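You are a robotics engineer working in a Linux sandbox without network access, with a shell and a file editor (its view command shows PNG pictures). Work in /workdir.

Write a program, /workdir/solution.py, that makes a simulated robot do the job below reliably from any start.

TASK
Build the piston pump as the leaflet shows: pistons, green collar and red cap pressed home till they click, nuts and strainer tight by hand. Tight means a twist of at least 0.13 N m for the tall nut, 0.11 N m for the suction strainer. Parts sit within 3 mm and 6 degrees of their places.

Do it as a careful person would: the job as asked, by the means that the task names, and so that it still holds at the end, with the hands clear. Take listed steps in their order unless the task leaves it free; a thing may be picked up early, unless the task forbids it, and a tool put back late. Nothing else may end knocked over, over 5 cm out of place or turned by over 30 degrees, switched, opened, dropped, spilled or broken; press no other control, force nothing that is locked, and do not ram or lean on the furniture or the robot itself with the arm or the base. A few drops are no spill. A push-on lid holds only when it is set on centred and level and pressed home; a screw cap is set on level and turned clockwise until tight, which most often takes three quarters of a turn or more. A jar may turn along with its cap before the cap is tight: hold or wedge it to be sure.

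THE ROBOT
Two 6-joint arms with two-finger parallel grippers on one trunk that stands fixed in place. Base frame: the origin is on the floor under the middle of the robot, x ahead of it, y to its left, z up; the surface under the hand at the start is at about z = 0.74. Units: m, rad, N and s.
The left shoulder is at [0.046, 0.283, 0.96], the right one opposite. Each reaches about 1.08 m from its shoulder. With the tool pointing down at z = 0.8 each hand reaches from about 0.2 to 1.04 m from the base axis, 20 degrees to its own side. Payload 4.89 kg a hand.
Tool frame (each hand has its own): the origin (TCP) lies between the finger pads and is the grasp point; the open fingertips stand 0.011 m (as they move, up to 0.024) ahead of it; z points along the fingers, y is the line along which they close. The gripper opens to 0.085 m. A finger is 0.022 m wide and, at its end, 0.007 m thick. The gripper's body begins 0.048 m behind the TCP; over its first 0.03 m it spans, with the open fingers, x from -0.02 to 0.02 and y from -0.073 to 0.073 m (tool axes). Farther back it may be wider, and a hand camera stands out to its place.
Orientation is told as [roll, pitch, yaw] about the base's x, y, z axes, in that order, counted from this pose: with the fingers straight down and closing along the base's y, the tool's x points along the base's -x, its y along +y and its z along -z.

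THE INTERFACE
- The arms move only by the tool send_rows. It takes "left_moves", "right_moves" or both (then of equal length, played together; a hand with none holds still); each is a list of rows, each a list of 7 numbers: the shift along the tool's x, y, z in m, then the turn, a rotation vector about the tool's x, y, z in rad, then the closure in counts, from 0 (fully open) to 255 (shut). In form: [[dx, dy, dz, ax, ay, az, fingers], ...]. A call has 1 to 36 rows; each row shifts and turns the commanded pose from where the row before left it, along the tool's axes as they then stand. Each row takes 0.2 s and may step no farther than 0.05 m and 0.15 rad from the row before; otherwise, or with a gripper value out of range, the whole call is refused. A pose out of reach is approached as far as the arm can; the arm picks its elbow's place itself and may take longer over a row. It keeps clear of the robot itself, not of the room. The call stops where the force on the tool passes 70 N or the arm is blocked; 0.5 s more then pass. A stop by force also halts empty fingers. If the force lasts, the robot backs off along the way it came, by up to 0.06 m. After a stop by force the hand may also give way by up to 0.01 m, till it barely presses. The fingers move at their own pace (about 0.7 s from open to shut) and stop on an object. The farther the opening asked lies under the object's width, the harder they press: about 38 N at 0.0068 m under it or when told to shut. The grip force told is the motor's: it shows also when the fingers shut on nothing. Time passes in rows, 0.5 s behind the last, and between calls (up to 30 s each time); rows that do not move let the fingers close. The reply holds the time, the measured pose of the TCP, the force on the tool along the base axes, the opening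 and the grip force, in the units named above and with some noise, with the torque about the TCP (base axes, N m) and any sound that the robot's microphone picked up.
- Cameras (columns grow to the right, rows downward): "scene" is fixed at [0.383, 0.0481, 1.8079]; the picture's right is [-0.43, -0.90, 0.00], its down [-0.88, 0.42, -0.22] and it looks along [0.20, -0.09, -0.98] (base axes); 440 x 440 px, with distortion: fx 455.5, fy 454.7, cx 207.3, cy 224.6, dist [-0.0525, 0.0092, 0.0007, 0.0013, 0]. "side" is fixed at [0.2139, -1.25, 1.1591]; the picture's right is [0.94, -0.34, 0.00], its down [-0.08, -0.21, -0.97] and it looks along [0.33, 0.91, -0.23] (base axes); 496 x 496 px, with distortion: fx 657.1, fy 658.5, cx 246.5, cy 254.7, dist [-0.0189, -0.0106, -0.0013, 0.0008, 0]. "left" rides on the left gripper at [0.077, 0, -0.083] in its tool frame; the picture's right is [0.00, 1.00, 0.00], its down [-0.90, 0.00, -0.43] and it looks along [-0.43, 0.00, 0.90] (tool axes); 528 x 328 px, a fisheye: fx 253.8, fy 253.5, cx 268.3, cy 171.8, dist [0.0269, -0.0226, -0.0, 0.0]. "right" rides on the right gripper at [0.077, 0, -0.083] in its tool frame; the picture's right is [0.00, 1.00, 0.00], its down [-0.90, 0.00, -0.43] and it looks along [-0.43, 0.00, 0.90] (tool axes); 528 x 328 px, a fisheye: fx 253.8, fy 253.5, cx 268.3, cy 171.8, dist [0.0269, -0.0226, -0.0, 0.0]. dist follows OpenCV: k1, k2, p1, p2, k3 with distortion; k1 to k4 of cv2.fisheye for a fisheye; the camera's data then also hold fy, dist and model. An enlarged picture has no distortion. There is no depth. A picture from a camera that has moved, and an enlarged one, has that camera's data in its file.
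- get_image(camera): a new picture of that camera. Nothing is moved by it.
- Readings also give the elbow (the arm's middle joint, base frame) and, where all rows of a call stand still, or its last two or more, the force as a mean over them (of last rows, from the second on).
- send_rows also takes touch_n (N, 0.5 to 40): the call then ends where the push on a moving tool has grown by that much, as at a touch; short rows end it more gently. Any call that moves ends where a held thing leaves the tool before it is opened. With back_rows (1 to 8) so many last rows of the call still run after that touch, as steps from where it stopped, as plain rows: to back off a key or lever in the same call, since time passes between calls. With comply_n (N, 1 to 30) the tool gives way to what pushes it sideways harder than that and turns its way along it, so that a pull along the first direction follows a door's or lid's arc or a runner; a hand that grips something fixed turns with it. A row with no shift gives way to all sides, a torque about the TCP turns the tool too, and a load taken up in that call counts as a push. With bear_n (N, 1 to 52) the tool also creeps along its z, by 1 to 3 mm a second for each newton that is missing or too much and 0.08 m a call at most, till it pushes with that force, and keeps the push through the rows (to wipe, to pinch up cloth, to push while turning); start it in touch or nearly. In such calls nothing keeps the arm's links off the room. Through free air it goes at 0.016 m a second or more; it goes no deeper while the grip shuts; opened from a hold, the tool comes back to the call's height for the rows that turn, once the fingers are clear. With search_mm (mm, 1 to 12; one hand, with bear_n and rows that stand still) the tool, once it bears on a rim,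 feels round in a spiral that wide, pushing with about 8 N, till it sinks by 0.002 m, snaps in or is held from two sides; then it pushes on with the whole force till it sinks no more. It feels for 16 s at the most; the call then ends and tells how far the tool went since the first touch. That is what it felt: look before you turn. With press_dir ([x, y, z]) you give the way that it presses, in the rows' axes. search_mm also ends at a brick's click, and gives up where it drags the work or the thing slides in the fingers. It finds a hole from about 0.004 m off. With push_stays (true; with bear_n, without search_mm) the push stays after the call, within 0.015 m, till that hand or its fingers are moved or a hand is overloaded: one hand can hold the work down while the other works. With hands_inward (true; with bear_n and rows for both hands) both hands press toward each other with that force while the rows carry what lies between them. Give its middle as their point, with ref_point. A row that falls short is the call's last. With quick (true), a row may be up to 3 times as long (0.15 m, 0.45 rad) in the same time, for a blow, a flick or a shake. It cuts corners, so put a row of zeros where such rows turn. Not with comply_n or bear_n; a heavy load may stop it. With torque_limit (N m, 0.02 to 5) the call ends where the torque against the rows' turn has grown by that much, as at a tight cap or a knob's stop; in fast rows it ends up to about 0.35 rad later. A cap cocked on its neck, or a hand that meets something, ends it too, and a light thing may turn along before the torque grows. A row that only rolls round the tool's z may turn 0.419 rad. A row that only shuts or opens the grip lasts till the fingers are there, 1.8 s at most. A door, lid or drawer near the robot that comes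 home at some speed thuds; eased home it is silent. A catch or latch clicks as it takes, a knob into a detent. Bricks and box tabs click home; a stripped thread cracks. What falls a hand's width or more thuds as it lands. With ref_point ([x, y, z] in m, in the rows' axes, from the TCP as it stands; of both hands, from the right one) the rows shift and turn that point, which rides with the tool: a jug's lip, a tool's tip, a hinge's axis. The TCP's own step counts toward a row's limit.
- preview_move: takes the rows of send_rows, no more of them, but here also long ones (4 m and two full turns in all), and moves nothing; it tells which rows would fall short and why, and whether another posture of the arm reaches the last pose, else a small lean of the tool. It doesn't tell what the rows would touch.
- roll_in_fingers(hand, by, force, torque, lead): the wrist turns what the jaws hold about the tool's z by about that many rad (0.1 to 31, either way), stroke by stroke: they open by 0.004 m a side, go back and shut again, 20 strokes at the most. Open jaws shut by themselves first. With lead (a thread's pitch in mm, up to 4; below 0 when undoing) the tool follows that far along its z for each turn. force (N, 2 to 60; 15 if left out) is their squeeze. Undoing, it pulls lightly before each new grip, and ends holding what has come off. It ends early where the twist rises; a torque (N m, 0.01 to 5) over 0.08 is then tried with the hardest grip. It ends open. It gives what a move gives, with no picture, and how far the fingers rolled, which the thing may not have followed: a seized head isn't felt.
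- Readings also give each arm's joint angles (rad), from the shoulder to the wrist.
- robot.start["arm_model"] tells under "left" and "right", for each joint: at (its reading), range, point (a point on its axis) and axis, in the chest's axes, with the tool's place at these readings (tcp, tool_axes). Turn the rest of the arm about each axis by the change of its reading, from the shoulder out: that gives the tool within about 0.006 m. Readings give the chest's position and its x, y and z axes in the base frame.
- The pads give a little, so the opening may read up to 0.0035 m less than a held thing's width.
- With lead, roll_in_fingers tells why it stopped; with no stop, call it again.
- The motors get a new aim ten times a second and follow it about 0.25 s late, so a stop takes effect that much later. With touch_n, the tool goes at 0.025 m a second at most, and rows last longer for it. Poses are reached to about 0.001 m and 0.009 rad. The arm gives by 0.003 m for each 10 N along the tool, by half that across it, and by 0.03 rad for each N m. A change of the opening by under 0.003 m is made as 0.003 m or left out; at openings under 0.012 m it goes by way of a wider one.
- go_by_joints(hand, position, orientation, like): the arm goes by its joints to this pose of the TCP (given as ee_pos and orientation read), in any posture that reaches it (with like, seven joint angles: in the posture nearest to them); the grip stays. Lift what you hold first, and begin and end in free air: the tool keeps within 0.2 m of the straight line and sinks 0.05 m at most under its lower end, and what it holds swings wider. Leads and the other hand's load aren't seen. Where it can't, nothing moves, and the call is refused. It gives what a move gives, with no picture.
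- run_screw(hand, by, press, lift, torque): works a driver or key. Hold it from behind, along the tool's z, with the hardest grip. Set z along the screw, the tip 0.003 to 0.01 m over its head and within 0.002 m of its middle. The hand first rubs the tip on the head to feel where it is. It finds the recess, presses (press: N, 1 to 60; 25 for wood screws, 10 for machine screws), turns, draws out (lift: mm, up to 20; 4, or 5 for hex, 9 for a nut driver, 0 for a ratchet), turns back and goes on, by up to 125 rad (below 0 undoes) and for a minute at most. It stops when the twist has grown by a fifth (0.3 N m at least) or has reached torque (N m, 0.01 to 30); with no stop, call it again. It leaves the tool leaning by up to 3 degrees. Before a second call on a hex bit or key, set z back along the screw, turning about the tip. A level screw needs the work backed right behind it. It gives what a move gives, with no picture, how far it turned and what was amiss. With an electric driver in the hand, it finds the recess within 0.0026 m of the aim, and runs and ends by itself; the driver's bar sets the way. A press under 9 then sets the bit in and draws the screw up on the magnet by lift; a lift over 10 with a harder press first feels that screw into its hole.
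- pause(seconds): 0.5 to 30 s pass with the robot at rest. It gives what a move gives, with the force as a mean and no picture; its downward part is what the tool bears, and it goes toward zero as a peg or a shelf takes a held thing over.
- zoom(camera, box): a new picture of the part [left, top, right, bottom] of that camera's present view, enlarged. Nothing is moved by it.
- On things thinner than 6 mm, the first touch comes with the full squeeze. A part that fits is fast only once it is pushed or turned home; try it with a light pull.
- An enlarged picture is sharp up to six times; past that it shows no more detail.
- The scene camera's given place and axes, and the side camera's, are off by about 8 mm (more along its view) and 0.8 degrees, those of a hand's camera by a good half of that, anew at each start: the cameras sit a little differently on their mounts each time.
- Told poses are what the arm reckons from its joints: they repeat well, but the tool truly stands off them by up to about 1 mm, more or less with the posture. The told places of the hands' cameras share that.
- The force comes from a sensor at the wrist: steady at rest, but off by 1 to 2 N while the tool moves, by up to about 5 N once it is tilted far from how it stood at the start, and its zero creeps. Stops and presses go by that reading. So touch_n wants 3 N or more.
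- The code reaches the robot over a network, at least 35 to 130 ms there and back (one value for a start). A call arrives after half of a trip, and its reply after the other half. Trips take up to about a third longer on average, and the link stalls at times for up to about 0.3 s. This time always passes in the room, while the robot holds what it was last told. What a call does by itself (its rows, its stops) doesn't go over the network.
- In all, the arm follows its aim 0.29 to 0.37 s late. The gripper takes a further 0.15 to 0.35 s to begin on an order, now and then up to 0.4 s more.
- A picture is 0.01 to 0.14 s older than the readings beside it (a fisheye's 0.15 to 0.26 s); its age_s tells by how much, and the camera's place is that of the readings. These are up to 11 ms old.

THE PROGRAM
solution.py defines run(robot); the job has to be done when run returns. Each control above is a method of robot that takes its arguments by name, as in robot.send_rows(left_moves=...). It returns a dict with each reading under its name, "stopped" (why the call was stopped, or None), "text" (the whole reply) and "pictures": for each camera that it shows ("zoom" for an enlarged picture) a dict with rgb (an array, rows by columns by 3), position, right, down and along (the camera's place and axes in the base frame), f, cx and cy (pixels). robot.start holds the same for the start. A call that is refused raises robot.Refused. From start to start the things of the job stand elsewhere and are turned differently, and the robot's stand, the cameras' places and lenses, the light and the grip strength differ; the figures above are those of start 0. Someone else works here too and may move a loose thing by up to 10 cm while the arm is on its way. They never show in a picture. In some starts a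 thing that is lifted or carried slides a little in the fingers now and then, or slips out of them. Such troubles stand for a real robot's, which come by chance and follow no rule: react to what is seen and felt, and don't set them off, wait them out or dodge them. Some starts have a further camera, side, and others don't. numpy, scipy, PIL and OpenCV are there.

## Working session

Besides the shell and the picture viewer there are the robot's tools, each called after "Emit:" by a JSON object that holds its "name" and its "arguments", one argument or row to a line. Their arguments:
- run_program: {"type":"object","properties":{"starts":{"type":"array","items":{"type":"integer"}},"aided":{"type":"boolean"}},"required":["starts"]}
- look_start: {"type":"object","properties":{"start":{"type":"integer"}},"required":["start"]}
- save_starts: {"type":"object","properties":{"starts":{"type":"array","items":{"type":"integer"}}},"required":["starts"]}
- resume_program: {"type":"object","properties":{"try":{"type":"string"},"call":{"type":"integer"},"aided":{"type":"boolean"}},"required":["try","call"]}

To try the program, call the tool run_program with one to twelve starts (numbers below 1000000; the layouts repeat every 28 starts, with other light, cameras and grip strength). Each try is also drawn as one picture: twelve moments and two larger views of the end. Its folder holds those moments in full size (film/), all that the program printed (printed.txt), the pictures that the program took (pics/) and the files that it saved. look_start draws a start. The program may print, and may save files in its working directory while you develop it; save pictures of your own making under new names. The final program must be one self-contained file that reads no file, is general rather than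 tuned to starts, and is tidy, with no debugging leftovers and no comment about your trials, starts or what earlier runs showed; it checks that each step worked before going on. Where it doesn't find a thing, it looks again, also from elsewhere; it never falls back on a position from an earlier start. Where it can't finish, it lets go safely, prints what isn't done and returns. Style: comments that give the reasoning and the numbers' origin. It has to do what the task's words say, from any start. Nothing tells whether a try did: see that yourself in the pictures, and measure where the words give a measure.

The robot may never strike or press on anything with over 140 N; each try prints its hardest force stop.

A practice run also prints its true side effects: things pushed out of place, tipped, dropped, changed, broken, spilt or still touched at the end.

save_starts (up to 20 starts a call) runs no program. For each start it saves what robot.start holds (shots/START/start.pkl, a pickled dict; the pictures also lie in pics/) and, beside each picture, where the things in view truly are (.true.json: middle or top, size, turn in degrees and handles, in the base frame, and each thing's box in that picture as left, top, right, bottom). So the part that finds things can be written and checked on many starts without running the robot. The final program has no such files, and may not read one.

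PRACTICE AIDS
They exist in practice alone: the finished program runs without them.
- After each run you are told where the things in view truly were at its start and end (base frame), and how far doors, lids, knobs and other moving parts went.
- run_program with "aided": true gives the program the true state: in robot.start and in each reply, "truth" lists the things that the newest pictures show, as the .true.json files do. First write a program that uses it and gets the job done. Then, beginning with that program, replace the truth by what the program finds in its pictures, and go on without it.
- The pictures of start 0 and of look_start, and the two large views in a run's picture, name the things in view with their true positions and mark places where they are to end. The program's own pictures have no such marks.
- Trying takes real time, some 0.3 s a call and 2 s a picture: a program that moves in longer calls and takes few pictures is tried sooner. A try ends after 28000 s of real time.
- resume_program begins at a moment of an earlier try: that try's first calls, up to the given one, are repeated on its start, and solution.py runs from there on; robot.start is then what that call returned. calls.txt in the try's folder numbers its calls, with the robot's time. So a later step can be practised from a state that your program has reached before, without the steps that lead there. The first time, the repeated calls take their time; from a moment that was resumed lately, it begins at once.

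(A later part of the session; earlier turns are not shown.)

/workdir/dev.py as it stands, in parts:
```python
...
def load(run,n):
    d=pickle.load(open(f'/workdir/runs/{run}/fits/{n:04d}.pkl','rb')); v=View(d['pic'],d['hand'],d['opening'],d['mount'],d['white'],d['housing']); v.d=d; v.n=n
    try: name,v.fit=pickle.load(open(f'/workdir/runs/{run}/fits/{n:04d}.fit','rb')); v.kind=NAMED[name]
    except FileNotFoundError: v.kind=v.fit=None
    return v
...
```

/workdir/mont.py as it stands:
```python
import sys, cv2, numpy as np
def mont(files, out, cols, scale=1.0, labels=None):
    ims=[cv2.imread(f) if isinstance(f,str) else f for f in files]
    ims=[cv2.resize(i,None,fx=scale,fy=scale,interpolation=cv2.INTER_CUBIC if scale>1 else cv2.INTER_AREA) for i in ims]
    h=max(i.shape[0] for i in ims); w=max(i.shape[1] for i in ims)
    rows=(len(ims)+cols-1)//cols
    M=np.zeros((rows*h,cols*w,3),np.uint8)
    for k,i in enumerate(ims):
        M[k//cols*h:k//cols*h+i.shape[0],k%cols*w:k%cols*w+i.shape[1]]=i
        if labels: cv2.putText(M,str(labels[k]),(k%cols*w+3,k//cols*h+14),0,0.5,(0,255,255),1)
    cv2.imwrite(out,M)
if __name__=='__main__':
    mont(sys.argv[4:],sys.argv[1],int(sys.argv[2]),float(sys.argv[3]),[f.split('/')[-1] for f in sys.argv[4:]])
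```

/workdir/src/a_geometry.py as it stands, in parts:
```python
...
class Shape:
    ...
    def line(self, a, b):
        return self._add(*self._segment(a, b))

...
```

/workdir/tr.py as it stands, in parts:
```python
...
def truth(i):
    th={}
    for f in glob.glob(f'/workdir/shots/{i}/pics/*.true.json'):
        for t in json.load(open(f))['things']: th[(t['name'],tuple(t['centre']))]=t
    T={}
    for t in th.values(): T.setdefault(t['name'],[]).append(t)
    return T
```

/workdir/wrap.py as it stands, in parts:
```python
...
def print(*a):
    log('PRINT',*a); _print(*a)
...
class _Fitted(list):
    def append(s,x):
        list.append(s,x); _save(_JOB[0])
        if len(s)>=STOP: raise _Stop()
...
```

```bash
cd /workdir && cat src/i_job.py; cat build.py wrap.py x_fast.py x_topple.py lg.sh dev.py ed.py
```

```text
# ------------------------------------------------------------------------------------ the assembly

class Job(Fetcher):
    PITCH = 1.5 / (2 * np.pi)                    # of the threads, in mm a radian
    STROKE = 300 * DEG                           # five flats of a nut, and within the wrist's range

    def __init__(self, robot):
        super().__init__(robot)
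        self.refused = robot.Refused
        self.screwed = {}                        # for each step on a thread: hand, grip, flats' yaw, turn so far

    # ---- putting in

    def measure(self, hand):
        """Looks whether the part still sits in the fingers as it was picked, and corrects the grip if not."""
        grip, kind = hand.load, hand.load.kind
        view = hand.look(apply(hand.pose @ inverse(grip.frame), kind.middle), max(2.6 * kind.radius, 1.4 * kind.height, 50) + 12)
        held = slid(view, kind, inverse(grip.frame))
        if held is not None:
            grip.frame = inverse(held)

    def insert(self, hand, step):
        """Carries the part to its guide and slides it in. Returns how far it stayed short of its place."""
        way = hand.housing[:3, :3] @ step.way
        # The cam bearing has to pass over the shaft's end before it gets to the cam.
        start = -way * (step.entry + 3 + 26 * (step.kind is CAM_BEARING))
        self.travel(hand, shifted(self.placing(hand, step, hand.load), start + UP * (25 if step.kind is PISTON else 5)))
        for _ in range(3):
            if step.kind is not PISTON:          # of which the fingers show too little
                self.measure(hand)
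            goal = self.placing(hand, step, hand.load)
            hand.settle(shifted(goal, start))
            proud = hand.feel(shifted(goal, -way * step.drop), touch=7) + step.drop
            if step.torque and proud < step.entry and self.start_thread(hand, step):
                return proud
            if not step.torque and abs(proud - step.entry) < 2.5:
                hand.grope(way)
                proud = (origin(goal) - origin(hand.pose)) @ way
            if not step.torque and proud < step.entry - 2.5:
                return proud
            hand.move(shifted(goal, start))
        raise Trouble(f"the {step.kind.name} does not go into its place")

    def tamp(self, hand, step, proud, force):
        """Pushes a part home with the fingertips, for friction alone bears less than a click takes. Returns
        how far they then feel it short of its place."""
        place, way = hand.housing @ step.place, hand.housing[:3, :3] @ step.way
        if step.kind is PISTON:                  # with the side of the shut fingers, leaning clear of the studs
            home = place @ pose(pitch=-90 * DEG) @ pose((-9.5, 0, -5), 0, -5 * DEG) @ pose(UP * tip_depth(0))
        else:                                    # the tips touch 1 mm before their measured depth
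            home = pose(apply(place, UP * (step.top + tip_depth(step.straddle) + 1)), yaw_of(hand.aim) * (step.kind is not RING))
        before = shifted(home, -way * (max(proud, 0) + 4))
        hand.move(shifted(before, UP * 18 * (step.kind is PISTON)))
        hand.open_to(step.straddle)
        if step.kind is PISTON and hand.feel(before, step=3) > 3:
            raise Trouble("the fingers found no room behind the piston")
        beyond = 3 + force / 2                   # the arm gives by up to half a millimetre a newton
        proud = hand.feel(shifted(home, way * beyond), touch=force) - beyond
        hand.move(before)
        return proud

    def seat(self, hand, step, proud):
        """It is home if it is felt at its depth, and, where it is to click, has been heard to."""
        for harder in (0, 8):
            proud = self.tamp(hand, step, proud, step.force + harder)
            if abs(proud) < 2 and (not step.click or "snap" in hand.sounds or harder):
                return
        raise Trouble(f"the {step.kind.name} is {proud:.0f} mm short of its place")

    # ---- screwing on

    def start_thread(self, hand, step):
        """Gives the part a first stroke about its own axis, lightly pressed on. Returns whether it then
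        stands a light pull."""
        axis, first = hand.housing @ step.place, shifted(hand.aim, -UP * 1.2)
        turns = np.linspace(0, self.STROKE - 12 * DEG, 7)[1:]
        before = hand.twist(hand.pose)
        hand.send([row for turn in turns for row in
                   hand.rows_to(axis @ pose(-UP * self.PITCH * turn, -turn) @ inverse(axis) @ first, 2)], torque_limit=0.15)
        turned = before - hand.twist(hand.pose)
        if hand.feel(shifted(hand.aim, UP * 7), touch=6) < 3:
            return False
        low = hand.pose[2, 3] - axis[2, 3] + self.PITCH * turned
        self.screwed[step] = Thread(hand, hand.load, yaw_of(hand.pose), low, turned)
        hand.load = None
        return True

    def wound_back(self, step):
        """The pose in which the hand takes the part by its flats with the wrist wound far back."""
        thread = self.screwed[step]
        hand = thread.hand
        frame = pose(apply(hand.housing @ step.place, UP * (thread.height - self.PITCH * thread.turned)), thread.yaw)
        return frame @ pose(yaw=(hand.WOUND - hand.twist(frame)) // (60 * DEG) * 60 * DEG)

    def stroke(self, step, angle, pace, **options):
        thread = self.screwed[step]
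        turned = thread.hand.turn(min(angle, thread.hand.twist(thread.hand.aim) + thread.hand.WOUND), pace, **options)
        thread.turned, thread.yaw = thread.turned + turned, yaw_of(thread.hand.pose)
        return turned

    def regrip(self, step, opening):
        """Opens, winds back, and closes to this opening."""
        thread = self.screwed[step]
        hand, goal = thread.hand, self.wound_back(step)
        hand.send(hand.finger_rows(thread.grip.width + 9) + hand.spin_rows(hand.twist(goal) - hand.twist(hand.aim))
                  + hand.rows_to(goal, 5) + [hand.row()] + hand.finger_rows(opening))

    def run_down(self, step):
        """Spins the part down with a light grip, to just short of its seat: the ring rests on three tubes
        between the studs, and would tip under one nut that is down before the others."""
        thread, stalls = self.screwed[step], 0
        while thread.turned < step.run - 1.8 and stalls < 3:
            self.regrip(step, thread.grip.width - 3)
            stalls += self.stroke(step, min(self.STROKE, step.run - 1.5 - thread.turned), 0.41, torque_limit=0.15) < 0.7
        if thread.turned < step.run - 7:
            thread.hand.unscrew()
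            thread.hand.load = self.screwed.pop(step).grip
            raise Trouble(f"the {step.kind.name} binds on its thread")
        self.leave(step)

    def leave(self, step):
        thread = self.screwed[step]
        thread.hand.load = thread.grip
        thread.hand.let_go()

    def tighten(self, step):
        """Turns the part with the hardest grip till the wrist reads its twist. Returns how far it went."""
        thread = self.screwed[step]
        hand, before = thread.hand, thread.turned
        self.use(hand)
        hand.open_to(thread.grip.width + 9)
        self.travel(hand, shifted(self.wound_back(step), UP * thread.grip.rise()))
        if hand.feel(self.wound_back(step), step=3) > 1.5:
            raise Trouble(f"the fingers met something on their way to the {step.kind.name}")
        slack = hand.torque
        hand.open_to(0)
        for _ in range(12):
            # The seat takes 0.06 N m a degree, so it is neared slowly and then tried in steps of a degree or so.
            for _ in range(8):
                self.stroke(step, 0.022, 1)
                if hand.torque - slack > step.torque:
                    self.leave(step)
                    return thread.turned - before
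                if hand.torque - slack < 0.07 and thread.turned - before > 0.1:
                    break
            if hand.twist(hand.aim) < 0.5 - hand.WOUND:
                self.regrip(step, 0)
            self.stroke(step, 2, 0.03, torque_limit=0.1)
        self.leave(step)
        raise Trouble(f"the {step.kind.name} does not get tight")

    def tighten_all(self, steps):
        """In rounds, since the ring rocks: till none of them turns any more."""
        for _ in range(5):
            if max([self.tighten(step) for step in steps]) < 0.2 or len(steps) == 1:
                return
        raise Trouble(f"the {steps[0].kind.name}s do not stay tight")

    # ---- the steps, and what to do when one goes wrong

    def fit(self, step):
        if step not in self.screwed:
            hand = self.fetch(step)
            hand.sounds = ""
            proud = self.insert(hand, step)
            if not step.torque:
                hand.let_go()
                return self.seat(hand, step, proud)
            self.run_down(step)
        alike = [other for other in self.screwed if other.kind is step.kind]
        if len(alike) == step.kind.count:
            self.tighten_all(alike[::-1])

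    def clear_hand(self):
        """Backs the hand in use out of where it is, and puts down what it may still hold."""
        hand = self.active
        grip, hand.load = hand.load, None
        if grip:
            hand.send([hand.row()] * 3)          # empty fingers now shut
            hand.load = Grip(grip.kind, hand.opening, grip.frame) if hand.opening > 3 else None
        if hand.clear is not None and length(origin(hand.clear) - origin(hand.pose)) < 70:
            hand.move(hand.clear)
        if hand.load:
            for rest in self.rests_for(hand, hand.load, grip.kind.rests[0][0], origin(hand.pose)):
                return self.put_down(hand, rest)

    def on_its_guide(self, hand, step):
        """How far a part that has been left in its place is seen short of it; None if it is not there."""
        self.oversee(hand)
        kind, place, way = step.kind, hand.housing @ step.place, hand.housing[:3, :3] @ step.way
        view = hand.look(apply(place, kind.middle), max(70, 2.7 * kind.radius))
        others = [(HOUSING, hand.housing), *self.built(hand)]
        turns = np.arange(0, kind.period, 6 * DEG) if step.yaw is not None and kind.period else [0]
        shifts = np.vstack([grid(1, 0.5) - way * proud for proud in np.arange(-2, step.entry + 1)])
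        results = scan(view, kind.shape, [place @ pose(yaw=turn) for turn in turns], shifts, 0.6, others)
        found = best_fit(view, kind, results[:2], [0.3, 0.3, 2, 0.02, 0.02, 0.05], others=others)
        return (origin(place) - origin(found.frame)) @ way if found and found.quality > LIKELY else None

    def recover(self, step):
        """Takes stock after a mishap. Returns whether the step could be finished as things were left."""
        hand, where = self.active, origin(self.active.pose) - origin(self.housing)
        self.clear_hand()
        if step in self.screwed or step.kind not in self.missing():
            return False
        if length(where[:2]) < 90 and not step.torque:
            proud = self.on_its_guide(hand, step)
            if proud is not None:
                self.travel(hand, pose(apply(hand.housing @ step.place, UP * step.top) + UP * (proud + 40), yaw_of(hand.housing @ step.place)))
                self.seat(hand, step, proud)
                return True
        self.survey(where[:2], self.missing())
        return False

    def persist(self, action, mend):
        for attempt in range(7):
            try:
                return attempt and mend() or action()
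            except (Trouble, self.refused) as trouble:
                print(f"Attempt {attempt + 1}: {trouble}.")
                last = trouble
        raise Trouble(str(last))

    def build(self):
        self.persist(self.calibrate, self.clear_hand)
        self.persist(self.take_stock, self.clear_hand)
        for step in leaflet()[len(self.fitted):]:
            self.persist(lambda: self.fit(step), lambda: self.recover(step))
            self.fitted.append(step)
            self.persist(lambda: self.oversee(self.active), self.clear_hand)

    def finish(self):
        self.clear_hand()
        for hand in sorted(self.hands, key=lambda hand: hand is not self.active):
            self.rest(hand)


class Thread:
    """A part on its thread: the hand and grip that turn it, the yaw of its flats, how high over its place
    the hand held it when it caught, and how far it has been turned since."""

    def __init__(self, hand, grip, yaw, height, turned):
        self.hand, self.grip, self.yaw, self.height, self.turned = hand, grip, yaw, height, turned


def run(robot):
    job = Job(robot)
    for part in (job.build, job.finish):
        try:
            part()
        except (Trouble, robot.Refused) as trouble:
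            print(f"Given up: {trouble}.")
    left = [step.kind.name for step in leaflet()[len(job.fitted):]]
    print("Not done: " + ", ".join(left) + "." if left else "The pump is built.")
#!/usr/bin/env python3
"""build.py final | build.py STOP [run_dir checkpoint] [+extra.py]"""
import sys,glob,pickle,base64,zlib
src=''.join(open(f).read() for f in sorted(glob.glob('/workdir/src/[a-z]_*.py')))
args=[a for a in sys.argv[1:] if not a.startswith('+')]; extra=''.join(open(a[1:]).read() for a in sys.argv[1:] if a.startswith('+'))
if args[0]!='final':
    state=None
    if len(args)>1:
        raw=open(f'/workdir/runs/{args[1]}/state{int(args[2]):02d}.pkl','rb').read()
        state=base64.b64encode(zlib.compress(raw)).decode()
        print('resume',args[1],'call',pickle.loads(raw)['n'])
    stub=pickle.load(open('/workdir/shots/0/start.pkl','rb')); stub['pictures']={k:{**v,'rgb':v['rgb']*0} for k,v in stub['pictures'].items() if k in('left','right')}
    src+=f'\nSTUB={base64.b64encode(zlib.compress(pickle.dumps(stub))).decode() if state else None!r}\n'
    src+=f'\nSTOP={int(args[0])}\nSTATE={state!r}\n'+open('/workdir/wrap.py').read()+extra
compile(src,'solution.py','exec'); open('/workdir/solution.py','w').write(src)

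# ======================================================================= development wrapper
import io,os,pickle,time,traceback,base64,zlib
np.set_printoptions(suppress=True,linewidth=170,precision=2)
_LOG=open('log.txt','w'); _N=[0]; _T0=time.time()
def log(*a):
    _LOG.write(' '.join(str(x) for x in a)+'\n'); _LOG.flush()
_print=print
def print(*a):
    log('PRINT',*a); _print(*a)
def six(f): 
    return np.r_[origin(f),Rotation.from_matrix(f[:3,:3]).as_euler('xyz')[::-1]/DEG]
NAMED={k.name:k for k in KINDS}
class _Proxy:
    def __init__(s,r): s.r=r; s.start=pickle.loads(zlib.decompress(base64.b64decode(STUB))) if STUB else r.start; s.Refused=r.Refused; s.job=None
    def __getattr__(s,name):
        def call(**k):
            _N[0]+=1
            r=getattr(s.r,name)(**k)
            side=k.get('hand') or ('left' if 'left_moves' in k else 'right' if 'right_moves' in k else None)
            a={q:(len(v) if q.endswith('moves') else np.round(v,2) if q in('press_dir','ref_point') else v) for q,v in k.items()}
            if name=='send_rows': a['c']=k[side+'_moves'][-1][6]
            line=f'{_N[0]} {name.replace("send_rows","")} '+' '.join(f'{q.replace("_moves","")}={v}' for q,v in a.items())
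            if side and side+'_ee_pos' in r:
                h=[h for h in s.job.hands if h.side==side][0]; o=r[side+'_orientation']
                p=pose(np.array(r[side+'_ee_pos'])*1e3+h.offset,o[2],o[1],o[0]); H=h.housing if h.housing is not None else np.eye(4)
                line+=f" | t{r['time_s']:.0f} at{np.round(six(inverse(H)@p),1)} err{np.round(origin(p)-origin(h.aim),1)} F{np.round(r[side+'_wrist_force'],1)} Tq{np.round(r[side+'_wrist_torque'],2)} w{r[side+'_grip_width']*1e3:.1f} f{r[side+'_finger_force']}"
            txt=[l for l in r.get('text','').split('\n') if l.strip() and not l.startswith(('time_s','left_','right_','chest')) and 'joints allow' not in l]
            if name not in('zoom',): line+=' || '+' / '.join(txt)
            extra=[q for q in r if q not in s.start and q!='truth' and 'joints allow' not in q and 'mean force' not in q]
            if extra: line+=f' EXTRA {[(q,r[q]) for q in extra]}'
            log(line); return r
        return call
os.makedirs('fits',exist_ok=True)
_view=Hand.view; _VIEWS=[]
def _v(s,box):
    v=_view(s,box); v.n=_N[0]; v.side=s.side; v.im=None
    pic=dict(rgb=v.rgb.astype(np.uint8),f=v.f,cx=v.centre[0],cy=v.centre[1],position=origin(v.told)/1e3,right=v.told[:3,0],down=v.told[:3,1],along=v.told[:3,2])
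    pickle.dump(dict(pic=pic,hand=s.pose,opening=s.opening,mount=s.mount_error,white=s.white,housing=s.housing,side=s.side,fitted=len(_JOB[0].fitted)),open(f'fits/{v.n:04d}.pkl','wb'))
    cv2.imwrite(f'fits/{v.n:04d}.jpg',pic['rgb'][...,::-1])
    return v
Hand.view=_v
_best=best_fit
def best_fit(view,kind,results,leeway,axes=np.eye(4),others=()):
    t=_best(view,kind,results,leeway,axes,others)
    if view.pixel_size(origin(results[0][1]) if results else view.eye)<.45 and results:
        H=[h for h in _JOB[0].hands if h.side==view.side][0].housing
        f=t.frame if t else results[0][1]
        log(f'   fit@{view.n} {kind.name} scan {results[0][0]:.2f}',f'q {t.quality:.2f}' if t else f'NONE paint {view.painted(f,kind.look(f).patches)[0]:.2f}','in housing',np.round(six(inverse(H)@f),1),'in hand',np.round(six(inverse(view.hand_pose)@f),1))
        if view.im is None or (t and t.quality>view.im):
            view.im=t.quality if t else 0
            im=view.rgb.astype(np.uint8)[...,::-1].copy(); P,_=kind.look(f).shape.seen(f,view,others)
            for u in view.project(apply(f,P)): cv2.circle(im,(int(u[0]*16),int(u[1]*16)),14,(0,0,255) if t else (255,0,255),-1,cv2.LINE_AA,4)
            cv2.imwrite(f'fits/{view.n:04d}.jpg',im)
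            pickle.dump((kind.name,f),open(f'fits/{view.n:04d}.fit','wb'))
    return t
_STEPS=leaflet(); leaflet=lambda:_STEPS
class _P(pickle.Pickler):
    def persistent_id(s,o):
        if isinstance(o,Kind): return ('kind',o.name)
        if isinstance(o,Step): return ('step',_STEPS.index(o))
        if isinstance(o,Hand): return ('hand',_JOB[0].hands.index(o))
        if isinstance(o,(Thing,Grip,Thread)): return (type(o).__name__,o.__dict__)
class _U(pickle.Unpickler):
    def persistent_load(s,p):
        if p[0]=='kind': return NAMED[p[1]]
        if p[0]=='step': return _STEPS[p[1]]
        if p[0]=='hand': return _JOB[0].hands[p[1]]
        o=object.__new__(globals()[p[0]]); o.__dict__.update(p[1]); return o
def _save(j):
    st=dict(hands=[{k:v for k,v in h.__dict__.items() if k!='robot'} for h in j.hands],fitted=len(j.fitted),
            rest={k:v for k,v in j.__dict__.items() if k not in('hands','fitted','refused')})
    b=io.BytesIO(); _P(b).dump(st)
    pickle.dump(dict(n=_N[0],blob=b.getvalue()),open(f'state{len(j.fitted):02d}.pkl','wb')); log(f'==== checkpoint {len(j.fitted)} call {_N[0]} real {time.time()-_T0:.0f}s')
class _Stop(BaseException): pass
class _Fitted(list):
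    def append(s,x):
        list.append(s,x); _save(_JOB[0])
        if len(s)>=STOP: raise _Stop()
_JOB=[None]; _init=Job.__init__; _cal=Job.calibrate; _stock=Job.take_stock
def _i(j,robot):
    _init(j,robot); robot.job=j; _JOB[0]=j; j.fitted=_Fitted()
    if STATE:
        st=pickle.loads(zlib.decompress(base64.b64decode(STATE))); _N[0]=st["n"]; st=_U(io.BytesIO(st['blob'])).load(); log('==== checkpoint',st['fitted'],'resumed')
        j.fitted=_Fitted(leaflet()[:st['fitted']]); j.__dict__.update(st['rest'])
        for h,d in zip(j.hands,st["hands"]): h.__dict__.update(d)
def _c(j):
    if not STATE:
        _cal(j)
        for h in j.hands: log('cal',h.side,six(h.mount_error),six(h.housing),h.white)
def _s(j):
    if not STATE:
        _stock(j); log('stock',[(t.kind.name,round(t.quality,2),np.round(t.middle-origin(j.housing)),round(tilt_of(t.frame)/DEG)) for t in j.loose],'leaflet',j.leaflet-j.housing[0,3]); _save(j)
        if STOP==0: raise _Stop()
Job.__init__=_i; Job.calibrate=_c; Job.take_stock=_s
_run=run
def run(robot):
    try: _run(_Proxy(robot))
    except _Stop: pass
    except Exception: log(traceback.format_exc()); _print(traceback.format_exc()[-500:])
    _print('fitted',len(_JOB[0].fitted),'calls',_N[0],'real',round(time.time()-_T0))
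_over=Bench.oversee
def _o(j,hand):
    h0=hand.housing; _over(j,hand); log('   housing moved',six(inverse(h0)@hand.housing)[[0,1,3]] if hand.housing is not h0 else 'NOT FOUND')
Bench.oversee=_o

def _trace(cls,name,show=lambda r,*a:r):
    f=getattr(cls,name)
    def g(j,*a,**k):
        r=f(j,*a,**k); log(f'   <{name}>',show(r,*a)); return r
    setattr(cls,name,g)
_trace(Job,'tamp',lambda r,h,s,*a:(s.kind.name,round(r,1),h.sounds)); _trace(Job,'insert',lambda r,h,s:(s.kind.name,round(r,1)))
_trace(Job,'tighten',lambda r,s:(round(r,2),round(_JOB[0].screwed[s].turned,2))); _trace(Job,'start_thread'); _trace(Job,'on_its_guide')
_trace(Job,'measure',lambda r,h:six(inverse(h.load.frame))); _trace(Job,'grasp',lambda r,h,t,g:(t.kind.name,six(inverse(h.load.frame))))
_trace(Job,'plan',lambda r,t,s:(t.kind.name,r[0] and r[0].side,r[1] and six(t.frame@r[1].frame)[3:],None if r[2] is None else six(inverse(_JOB[0].housing)@r[2])))
_trace(Job,'survey',lambda r,sp,k,*a:(np.round(sp),[(t.kind.name,round(t.quality,2),np.round(t.middle-origin(_JOB[0].housing)),round(tilt_of(t.frame)/DEG)) for t in _JOB[0].loose if t.kind in k] if len(k)<5 else ''))

_slid=slid
def slid(view,kind,held):
    r=_slid(view,kind,held); H=view.hand_pose
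    k=scan(view,kind.shape,[H@held],grid(1.2,.6)@H[:3,:3].T,.7)
    log(f'   held@{view.n} {kind.name} kept {k[0][0] if k else -1:.2f}','' if r is None else f'SLID {six(r)} from {six(held)} score {agreement(view,kind.shape,H@r):.2f}')
    im=view.rgb.astype(np.uint8)[...,::-1].copy()
    for f,c in ((H@held,(0,0,255)),)+(((H@r,(0,255,0)),) if r is not None else ()):
        for u in view.project(apply(f,kind.shape.seen(f,view)[0])): cv2.circle(im,(int(u[0]*16),int(u[1]*16)),14,c,-1,cv2.LINE_AA,4)
    cv2.imwrite(f'fits/{view.n:04d}.jpg',im)
    return r
import warnings; warnings.filterwarnings('ignore',message='Gimbal')

def _rd(j,step):
    j.regrip(step,j.screwed[step].grip.width-3); j.stroke(step,j.STROKE,0.41,torque_limit=0.15); j.leave(step)
Job.run_down=_rd; Job.tighten_all=lambda j,steps:None

_TR={}
def _truth(j,hand):
    r=hand.robot.get_image(camera='scene'); return r.get('truth')
def _build(j):
    j.calibrate(); j.take_stock(); st={}
    for s in leaflet(): st.setdefault(s.kind,s)
    drops=[]
    for kind,lean,high in ((CAMSHAFT,40,12),(STRAINER,55,22),(CAP,60,25),(NUT,60,30),(ELEMENT,60,25),(ELEMENT,20,90),(TUBE,30,40),(COLLAR,50,60),(PISTON,0,80),(PISTON,-10,110),(TUBE,0,100),(NUT,0,100),(CAM_BEARING,30,80)):
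        try:
            hand=j.fetch(st[kind]); g=hand.load
            room=cKDTree(j.obstacles()[:,:2]).query(j.bare[:,:2])[0]
            rel=j.bare[:,:2]-origin(j.housing)[:2]
            ok=[(min(r,110),p) for r,p,q in zip(room,j.bare,rel) if -150<q[0]<40 and abs(q[1])<520 and j.strain(hand,pose((*p[:2],800),0,lean*DEG))<np.inf and p[1]*hand.sign>-150]
            p=max(ok,key=lambda a:a[0])[1]
            goal=pose((*p[:2],0),0,lean*DEG); low=apply(goal@inverse(g.frame),kind.shape.points)[:,2].min()
            goal=shifted(goal,UP*(hand.housing[2,3]+high-low))
            j.travel(hand,goal); hand.load=None; hand.open_to(85); hand.robot.pause(seconds=1.5); hand.move(shifted(goal,UP*60))
            j.snags=np.vstack([j.snags,grid(25,5)+(*p[:2],770)]); drops.append((kind.name,p)); log('DROP',kind.name,p)
        except Trouble as t: print(kind.name,t)
    T={}
    def grab(hand,v):
        r=hand.robot.get_image(camera=hand.side); T[v.n]=r['truth']; return r['truth']
    alltr={}
    for spot in j.SPOTS[:11]:
        point=origin(j.housing)+(*spot,0); frame=pose(point+(min(-8,60-spot[0]),0,320)); hand=j.nearest_hand(frame); j.use(hand); j.travel(hand,hand.within_reach(frame)); hand.open_to(85)
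        for t in grab(hand,hand.look(point,360)): alltr[(t['name'],tuple(np.round(t['centre'],2)))]=t
    log('TRUTH',list(alltr.values()))
    for t in alltr.values():
        c=np.array(t['centre'])*1e3
        if t['name'] in NAMED and any(n==t['name'] and length((c-p)[:2])<150 for n,p in drops):
            k=NAMED[t['name']]; hand=j.nearest_hand(pose(c)); j.use(hand)
            for yaw in (0,60*DEG):
                j.travel(hand,hand.within_reach(pose(c+UP*(70+1.5*max(k.radius,20)),yaw))); hand.open_to(85)
                v=hand.look(c,max(85,2.6*k.radius,1.6*k.height)); T[v.n]=[t]
    pickle.dump(T,open('truth.pkl','wb'))
Job.build=_build
#!/bin/bash
# lg.sh run from to  (checkpoints)
sed -n "/checkpoint $2 /,/checkpoint $3 /p" /workdir/runs/$1/log.txt | grep -v -E "^[0-9]+ (pause|zoom)" | sed -E -e 's/(left|right) joints allow[^]]*\]//' -e "s/EXTRA \[\(.(left|right)(_mean| joints).*//" -e 's/send_rows //' -e 's/the force on the tool changed by as much as was asked; the commanded pose now lies on the row.s line, as far along as the tool got/TOUCH/' -e 's/; the commanded pose is now the measured one//' -e 's/ \((left|right) hand\)//' -e 's/ +/ /g' -e 's/\[ /[/g' -e 's/ \]/]/g' -e 's/\|\| *$//' | cut -c1-${W:-260}
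import glob,pickle,time,cv2,numpy as np
from mont import mont
np.set_printoptions(suppress=True,linewidth=170,precision=2)
exec(''.join(open(f).read() for f in sorted(glob.glob('/workdir/src/[a-z]_*.py'))))
def over(view,shape,frame,others=(),scale=1,im=None,col=(0,0,255)):
    if im is None: im=cv2.resize(view.rgb.astype(np.uint8)[...,::-1],None,fx=scale,fy=scale,interpolation=cv2.INTER_CUBIC)
    P,_=shape.seen(frame,view,others)
    for u in (view.project(apply(frame,P))+.5)*scale-.5: cv2.circle(im,(int(u[0]*16),int(u[1]*16)),14,col,-1,cv2.LINE_AA,4)
    return im
def hpose(r,h):
    o=r[h+'_orientation']; return pose(np.array(r[h+'_ee_pos'])*1e3,o[2],o[1],o[0])
def mkview(i,*a): return View(i[3],hpose(i[2],i[1]),i[2][i[1]+'_grip_width']*1e3,*a)
def six(f): return np.r_[origin(f),Rotation.from_matrix(f[:3,:3]).as_euler('xyz')[::-1]/DEG]
NAMED={k.name:k for k in KINDS}
def load(run,n):
    d=pickle.load(open(f'/workdir/runs/{run}/fits/{n:04d}.pkl','rb')); v=View(d['pic'],d['hand'],d['opening'],d['mount'],d['white'],d['housing']); v.d=d; v.n=n
    try: name,v.fit=pickle.load(open(f'/workdir/runs/{run}/fits/{n:04d}.fit','rb')); v.kind=NAMED[name]
    except FileNotFoundError: v.kind=v.fit=None
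    return v
def views(run):
    return [load(run,int(f[-8:-4])) for f in sorted(glob.glob(f'/workdir/runs/{run}/fits/*.pkl'))]
import io
def job_at(run,k):
    class R:
        Refused=Exception
        start=pickle.load(open('/workdir/shots/0/start.pkl','rb'))
    j=Job(R()); steps=leaflet()
    class U(pickle.Unpickler):
        def persistent_load(s,p):
            if p[0]=='kind': return NAMED[p[1]]
            if p[0]=='step': return steps[p[1]]
            if p[0]=='hand': return j.hands[p[1]]
            o=object.__new__(globals()[p[0]]); o.__dict__.update(p[1]); return o
    st=U(io.BytesIO(pickle.load(open(f'/workdir/runs/{run}/state{k:02d}.pkl','rb'))['blob'])).load()
    j.fitted=steps[:st['fitted']]; j.__dict__.update(st['rest'])
    for h,d in zip(j.hands,st['hands']): h.__dict__.update(d)
    return j,steps
def sub(f,a,b,n=1):
    f='/workdir/src/'+f if not f.startswith('/') else f
    s=open(f).read(); assert s.count(a)==n,(f,a,s.count(a)); open(f,'w').write(s.replace(a,b))
def between(f,a,b,new):
    f='/workdir/src/'+f if not f.startswith('/') else f
    s=open(f).read(); i=s.index(a); j=s.index(b,i+1); open(f,'w').write(s[:i]+new+s[j:])
```

```bash
cd /workdir && cat tr.py && cat > t20.py <<'E'
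from dev import *
from tr import truth
for i in range(28):
    T=truth(i)
    hs=[k for k in T if 'housing' in k]
    P=np.array([p['centre'] for p in T.get('sprung piston',[])])*1e3
    if hs: H=np.array(T[hs[0]][0]['centre'])*1e3
    elif len(P)==3: H=P.mean(0)-(102,234,0)
    else: continue
    lf=[k for k in T if 'leaf' in k]
    print(i,np.round(H[:2]),[(np.round(np.array(t['centre'])*1e3-(H[0]+20.2,H[1]-215,740)).tolist(),round(t['tilt']),round(t['yaw'])) for t in T.get('tall nut',[])])
print(T.keys()); print(T['tall nut'][0])
E
python3 t20.py; ls shots | tr '\n' ' '
```

```text
import json,glob,numpy as np
def truth(i):
    th={}
    for f in glob.glob(f'/workdir/shots/{i}/pics/*.true.json'):
        for t in json.load(open(f))['things']: th[(t['name'],tuple(t['centre']))]=t
    T={}
    for t in th.values(): T.setdefault(t['name'],[]).append(t)
    return T
0 [633. -14.] [([-9.0, 5.0, 22.0], 0, -84), ([35.0, 17.0, 22.0], 0, -84), ([-12.0, -46.0, 22.0], 0, -88)]
1 [ 633. -214.] [([20.0, 18.0, 22.0], 0, -107), ([-24.0, 4.0, 22.0], 0, -119), ([32.0, -40.0, 22.0], 0, -94)]
2 [ 583. -164.] [([-35.0, 48.0, 27.0], 35, -94), ([-1.0, -46.0, 22.0], 0, -82), ([-9.0, -7.0, 22.0], 0, -110)]
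3 [ 533. -114.] [([33.0, 4.0, 22.0], 0, -55), ([-30.0, -10.0, 22.0], 0, -57), ([13.0, -39.0, 22.0], 0, -93)]
4 [583. -64.] [([11.0, 6.0, 22.0], 0, -93), ([2.0, -35.0, 22.0], 0, -73), ([-65.0, -48.0, 26.0], 34, -89)]
5 [ 583. -114.] [([-34.0, 37.0, 22.0], 0, -86), ([2.0, 0.0, 22.0], 0, -101), ([-7.0, -42.0, 22.0], 0, -81)]
6 [ 733. -214.] [([-50.0, 47.0, 30.0], 0, -90), ([-12.0, -21.0, 22.0], 0, -115), ([-50.0, -49.0, 30.0], 0, -90)]
7 [ 683. -114.] [([-50.0, 47.0, 30.0], 0, -90), ([8.0, 21.0, 22.0], 0, -116), ([-59.0, -32.0, 22.0], 0, -109)]
8 [583. -64.] [([-50.0, 47.0, 30.0], 0, -90), ([30.0, -3.0, 22.0], 0, -78), ([-21.0, -26.0, 22.0], 0, -87)]
9 [683. -64.] [([-50.0, 47.0, 30.0], 0, -90), ([-8.0, -38.0, 22.0], 0, -92), ([36.0, -5.0, 22.0], 0, -91)]
10 [ 583. -214.] [([40.0, 7.0, 22.0], 0, -104), ([-33.0, -12.0, 22.0], 0, -102), ([-51.0, -49.0, 30.0], 0, -93)]
11 [533. -64.] [([16.0, 32.0, 22.0], 0, -70), ([-3.0, -12.0, 22.0], 0, -105), ([-50.0, -49.0, 30.0], 0, -90)]
12 [ 633. -114.] [([-62.0, 37.0, 26.0], 36, -88), ([32.0, -7.0, 22.0], 0, -118), ([-5.0, -24.0, 22.0], 0, -98)]
13 [533. -64.] [([22.0, 9.0, 22.0], 0, -74), ([-27.0, -8.0, 22.0], 0, -95), ([18.0, -44.0, 22.0], 0, -93)]
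14 [533. -14.] [([17.0, 26.0, 22.0], 0, -110), ([-31.0, -12.0, 22.0], 0, -69), ([-50.0, -49.0, 30.0], 0, -90)]
15 [ 633. -114.] [([-50.0, 47.0, 30.0], 0, -90), ([25.0, -30.0, 22.0], 0, -72), ([-27.0, -46.0, 22.0], 0, -108)]
16 [683. -64.] [([15.0, 14.0, 22.0], 0, -90), ([-37.0, 15.0, 22.0], 0, -87), ([-8.0, -35.0, 22.0], 0, -73)]
17 [ 533. -164.] [([19.0, 5.0, 22.0], 0, -116), ([-29.0, 7.0, 22.0], 0, -113), ([-50.0, -49.0, 30.0], 0, -90)]
18 [683. -64.] [([-9.0, -5.0, 22.0], 0, -53), ([-44.0, 13.0, 26.0], 34, -87), ([-26.0, -49.0, 22.0], 0, -87)]
19 [ 633. -164.] [([44.0, 16.0, 22.0], 0, -79), ([-65.0, 48.0, 27.0], 38, -83), ([1.0, -3.0, 22.0], 0, -72)]
20 [683. -14.] [([-50.0, 47.0, 30.0], 0, -90), ([25.0, -5.0, 22.0], 0, -79), ([-32.0, 9.0, 22.0], 0, -104)]
21 [683. -14.] [([30.0, 36.0, 22.0], 0, -107), ([24.0, -12.0, 22.0], 0, -105), ([-24.0, 6.0, 22.0], 0, -98)]
22 [783.  36.] [([10.0, 25.0, 22.0], 0, -129), ([38.0, -43.0, 22.0], 0, -97), ([-24.0, -7.0, 22.0], 0, -63)]
23 [ 733. -214.] [([-50.0, 47.0, 30.0], 0, -90), ([26.0, 2.0, 22.0], 0, -94), ([-20.0, -35.0, 22.0], 0, -89)]
24 [583. -64.] [([-35.0, 45.0, 26.0], 34, -92), ([24.0, -23.0, 22.0], 0, -67), ([-50.0, -49.0, 30.0], 0, -90)]
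25 [483. -64.] [([13.0, 8.0, 22.0], 0, -73), ([-49.0, 46.0, 30.0], 0, -96), ([-47.0, -17.0, 26.0], 33, -98)]
26 [ 633. -114.] [([-50.0, 47.0, 30.0], 0, -90), ([17.0, -31.0, 22.0], 0, -117), ([-29.0, -33.0, 22.0], 0, -101)]
27 [ 683. -214.] [([20.0, 37.0, 22.0], 0, -81), ([-23.0, 7.0, 22.0], 0, -112), ([23.0, -12.0, 22.0], 0, -89)]
dict_keys(['main bearing', 'camshaft', 'cam bearing', 'pump element', 'transfer tube', 'collector ring', 'sprung piston', 'tall nut'])
{'name': 'tall nut', 'centre': [0.723, -0.392, 0.762], 'size': [0.02, 0.017, 0.012], 'yaw': -81.0, 'tilt': 0, 'foot_top_z': [0.756, 0.768], 'box': [52, 199, 61, 210]}
0 1 10 11 12 13 14 15 16 17 18 19 2 20 21 22 23 24 25 26 27 3 4 5 6 7 8 9 
```

```bash
cd /workdir && cat > t21.py <<'E'
from dev import *
from tr import truth
import json,sys
def ortho(i,cam,H,z=740):
    d=json.load(open(f'shots/{i}/pics/000_{cam}.json')); im=cv2.imread(f'shots/{i}/pics/000_{cam}.png')
    xs=H[0]+np.arange(420,-260,-1.5); ys=H[1]+np.arange(620,-620,-1.5)
    X,Y=np.meshgrid(xs,ys,indexing='ij'); P=np.stack([X,Y,np.full_like(X,z)],-1)/1e3
    Rm=np.array([d['right'],d['down'],d['along']]); q=(P-np.array(d['position']))@Rm.T
    K=np.array([[d.get('fx',d.get('f')),0,d['cx']],[0,d['fy'],d['cy']],[0,0,1.]])
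    uv=cv2.projectPoints(q.reshape(-1,1,3),np.zeros(3),np.zeros(3),K,np.array(d['dist'],float))[0].reshape(*X.shape,2).astype(np.float32)
    o=cv2.remap(im,uv,None,cv2.INTER_CUBIC)
    for x in range(-200,401,100):
        r=int((420-x)/1.5); cv2.line(o,(0,r),(o.shape[1],r),(0,255,255),1); cv2.putText(o,str(x),(2,r-2),0,.4,(0,255,255))
    for y in range(-600,601,100):
        c=int((620-y)/1.5); cv2.line(o,(c,0),(c,8),(0,255,255),1); cv2.putText(o,str(y),(c-15,20),0,.4,(0,255,255))
    return o
fs=[]
for i in map(int,sys.argv[1:]):
    T=truth(i); hs=[k for k in T if 'housing' in k]; P=np.array([p['centre'] for p in T.get('sprung piston',[])])*1e3
    H=np.array(T[hs[0]][0]['centre'])*1e3 if hs else P.mean(0)-(102,234,0)
    o=ortho(i,'scene',H); cv2.putText(o,f'{i} {np.round(H[:2])}',(300,440),0,.6,(255,255,255),2); cv2.imwrite(f'v/o{i}.png',o); fs.append(o)
while len(fs)%2: fs.append(fs[0]*0)
cv2.imwrite('v/a.png',np.vstack([np.hstack(fs[k:k+2]) for k in range(0,len(fs),2)]))
E
python3 t21.py 21 9 22 0 25 6
```

```text
(no output)
```

View /workdir/v/a.png

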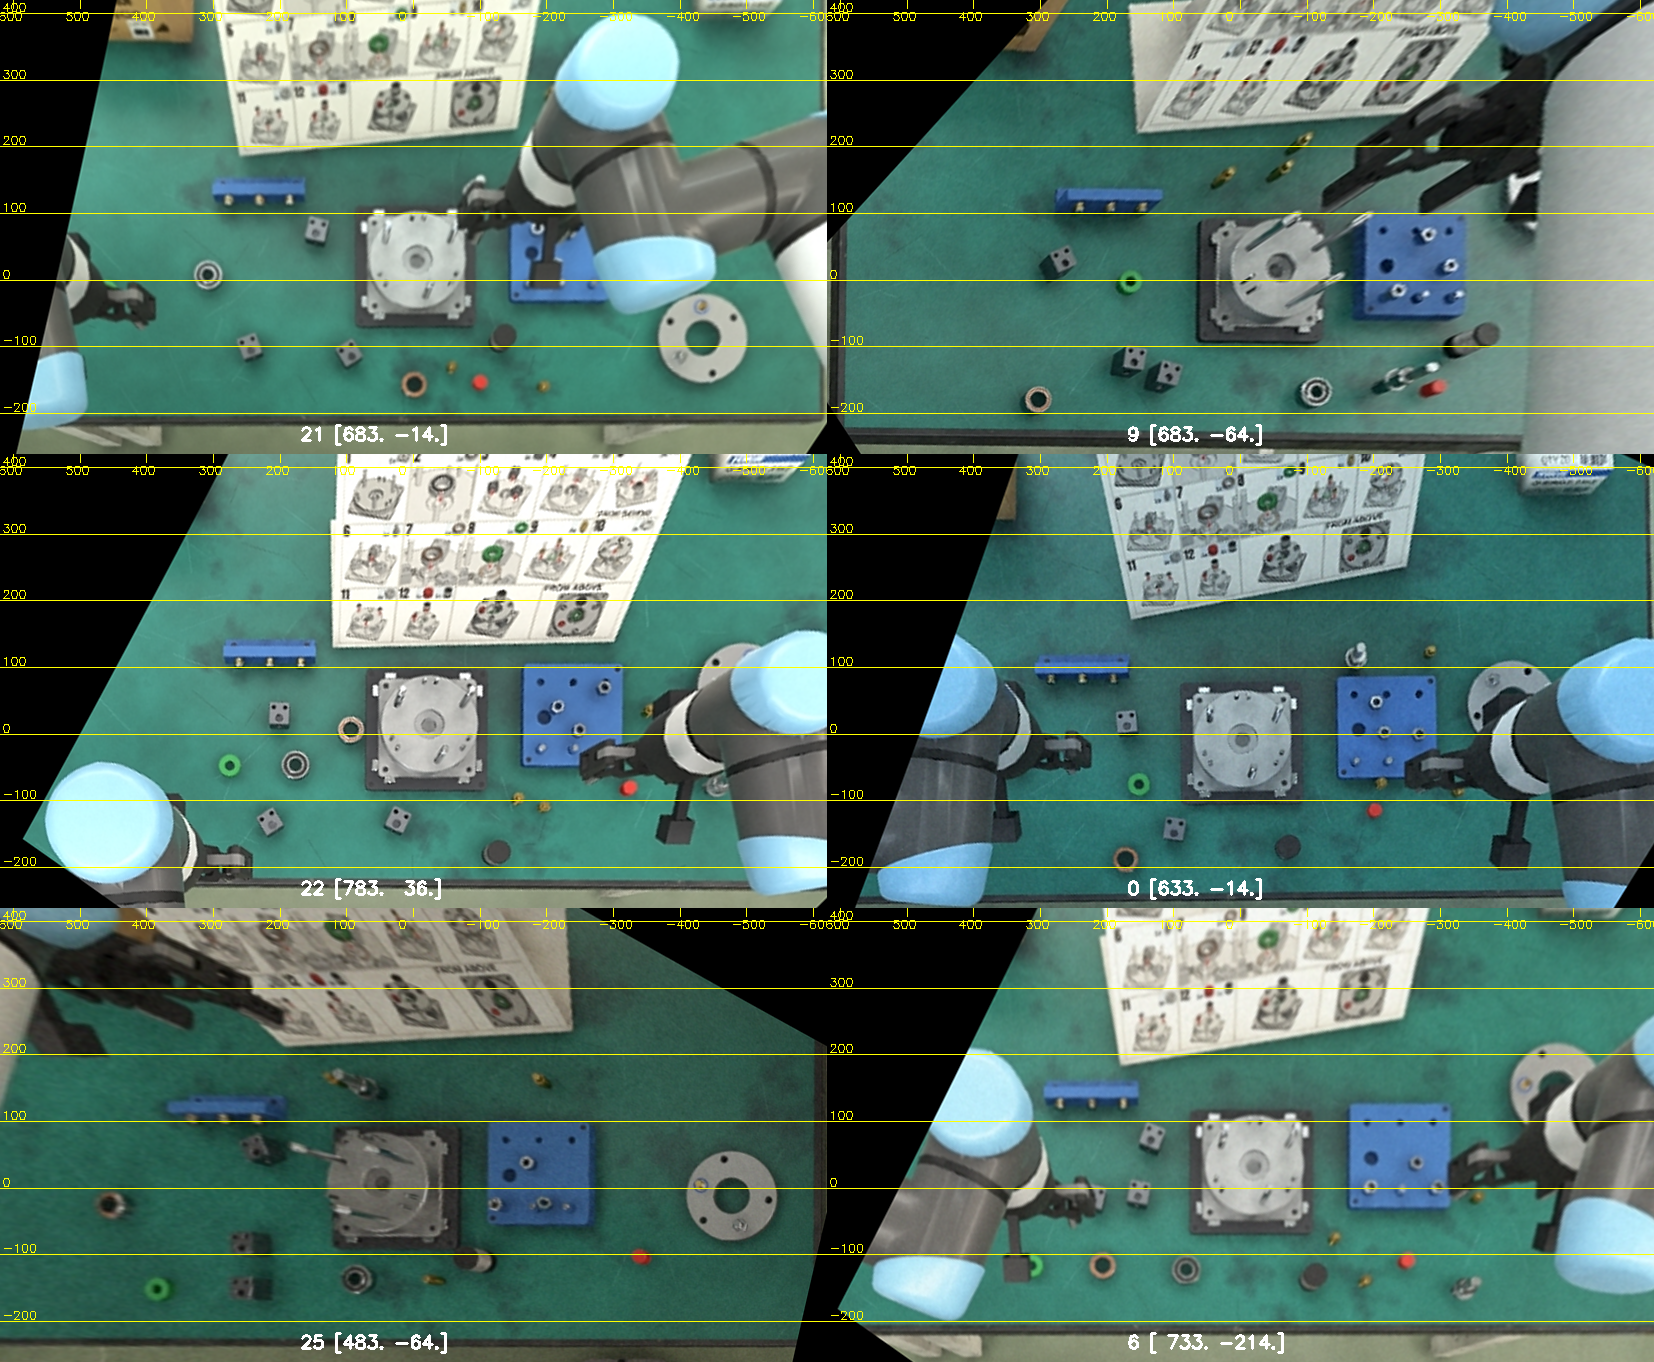

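```bash
cd /workdir && python3 - <<'E'
import cv2,numpy as np
a=cv2.imread('shots/21/pics/000_side.png')[50:290,230:470]; b=cv2.imread('shots/21/pics/000_scene.png')[30:270,10:250]
out=[]
for im,(x0,y0) in ((a,(230,50)),(b,(10,30))):
    im=cv2.resize(im,None,fx=3.5,fy=3.5,interpolation=cv2.INTER_CUBIC)
    for k in range(0,240,20):
        p=int((k+.5)*3.5); cv2.line(im,(p,0),(p,8),(0,0,255)); cv2.putText(im,str(k+x0),(p-10,20),0,.35,(0,0,255)); cv2.line(im,(0,p),(8,p),(0,0,255)); cv2.putText(im,str(k+y0),(10,p+4),0,.35,(0,0,255))
    out.append(im)
cv2.imwrite('v/a.png',np.hstack(out))
E
```

```text
(no output)
```

View /workdir/v/a.png

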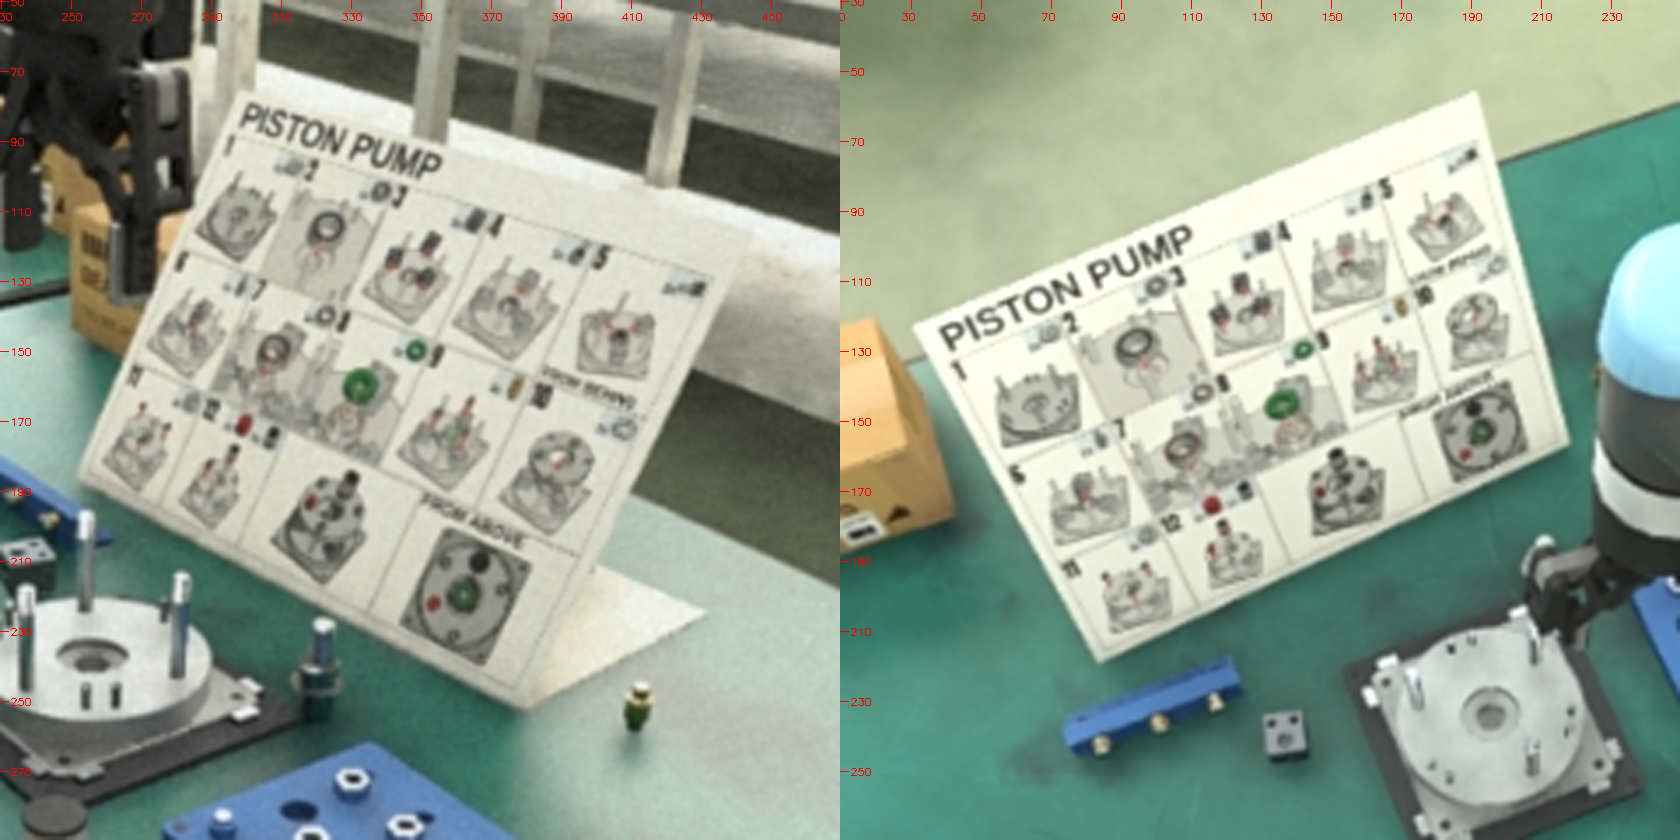

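```bash
cd /workdir && python3 - <<'E'
import cv2,numpy as np,json
np.set_printoptions(suppress=True,precision=1)
def ray(cam,px):
    d=json.load(open(f'shots/21/pics/000_{cam}.json'))
    K=np.array([[d.get('fx',d.get('f')),0,d['cx']],[0,d['fy'],d['cy']],[0,0,1.]])
    u=cv2.undistortPoints(np.array([[px]],float),K,np.array(d['dist'],float))[0,0]
    r=np.array([d['right'],d['down'],d['along']]).T@np.r_[u,1]; return np.array(d['position'])*1e3,r/np.linalg.norm(r)
S=lambda x,y:(x/3.5-.5+230,y/3.5-.5+50); C=lambda x,y:((x-840)/3.5-.5+10,y/3.5-.5+30)
def tri(a,b):
    A=0;B=0
    for o,r in (ray('side',a),ray('scene',b)):
        M=np.eye(3)-np.outer(r,r); A=A+M; B=B+M@o
    return np.linalg.solve(A,B)
P=[tri(S(*a),C(*b)) for a,b in (((76,478),(1100,662)),((524,710),(1571,443)),((756,234),(1476,91)),((240,91),(912,324)))]
for p in P: print(p-(683,-14,740))
print(np.linalg.norm(P[0]-P[1]),np.linalg.norm(P[2]-P[1]),np.linalg.norm(P[0]-P[3]))
o,r=ray('side',S(707,612)); print('base back',o+r*(740-o[2])/r[2]-(683,-14,740))
o,r=ray('side',S(524,710)); print('front',o+r*(740-o[2])/r[2]-(683,-14,740))
o,r=ray('side',S(637,728)); print('tube',o+r*(740-o[2])/r[2]-(683,-14,740))
E
ls runs | tail -30 | tr '\n' ' '
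```

```text
[171.3 258.6  21.4]
[ 217.1 -149.9   11.6]
[ 366.8 -135.2  269.1]
[318.9 273.7 277.8]
411.122500135718 298.1801871114709 296.21402928272045
base back [ 419.9 -117.9    0. ]
front [ 225.5 -138.     0. ]
tube [ 266.6 -190.6    0. ]
006_start2 007_start2 008_start2 009_start2 010_start11 010_start12 010_start25 010_start27 011_start0 011_start2 012_start0 013_start0 014_start0 015_start0 016_start0 016_start3 016_start5 016_start7 017_start3 018_start3 019_start3 020_start3 021_start11 021_start22 022_start11 022_start22 023_start29 023_start33 024_start0 024_start39 
```

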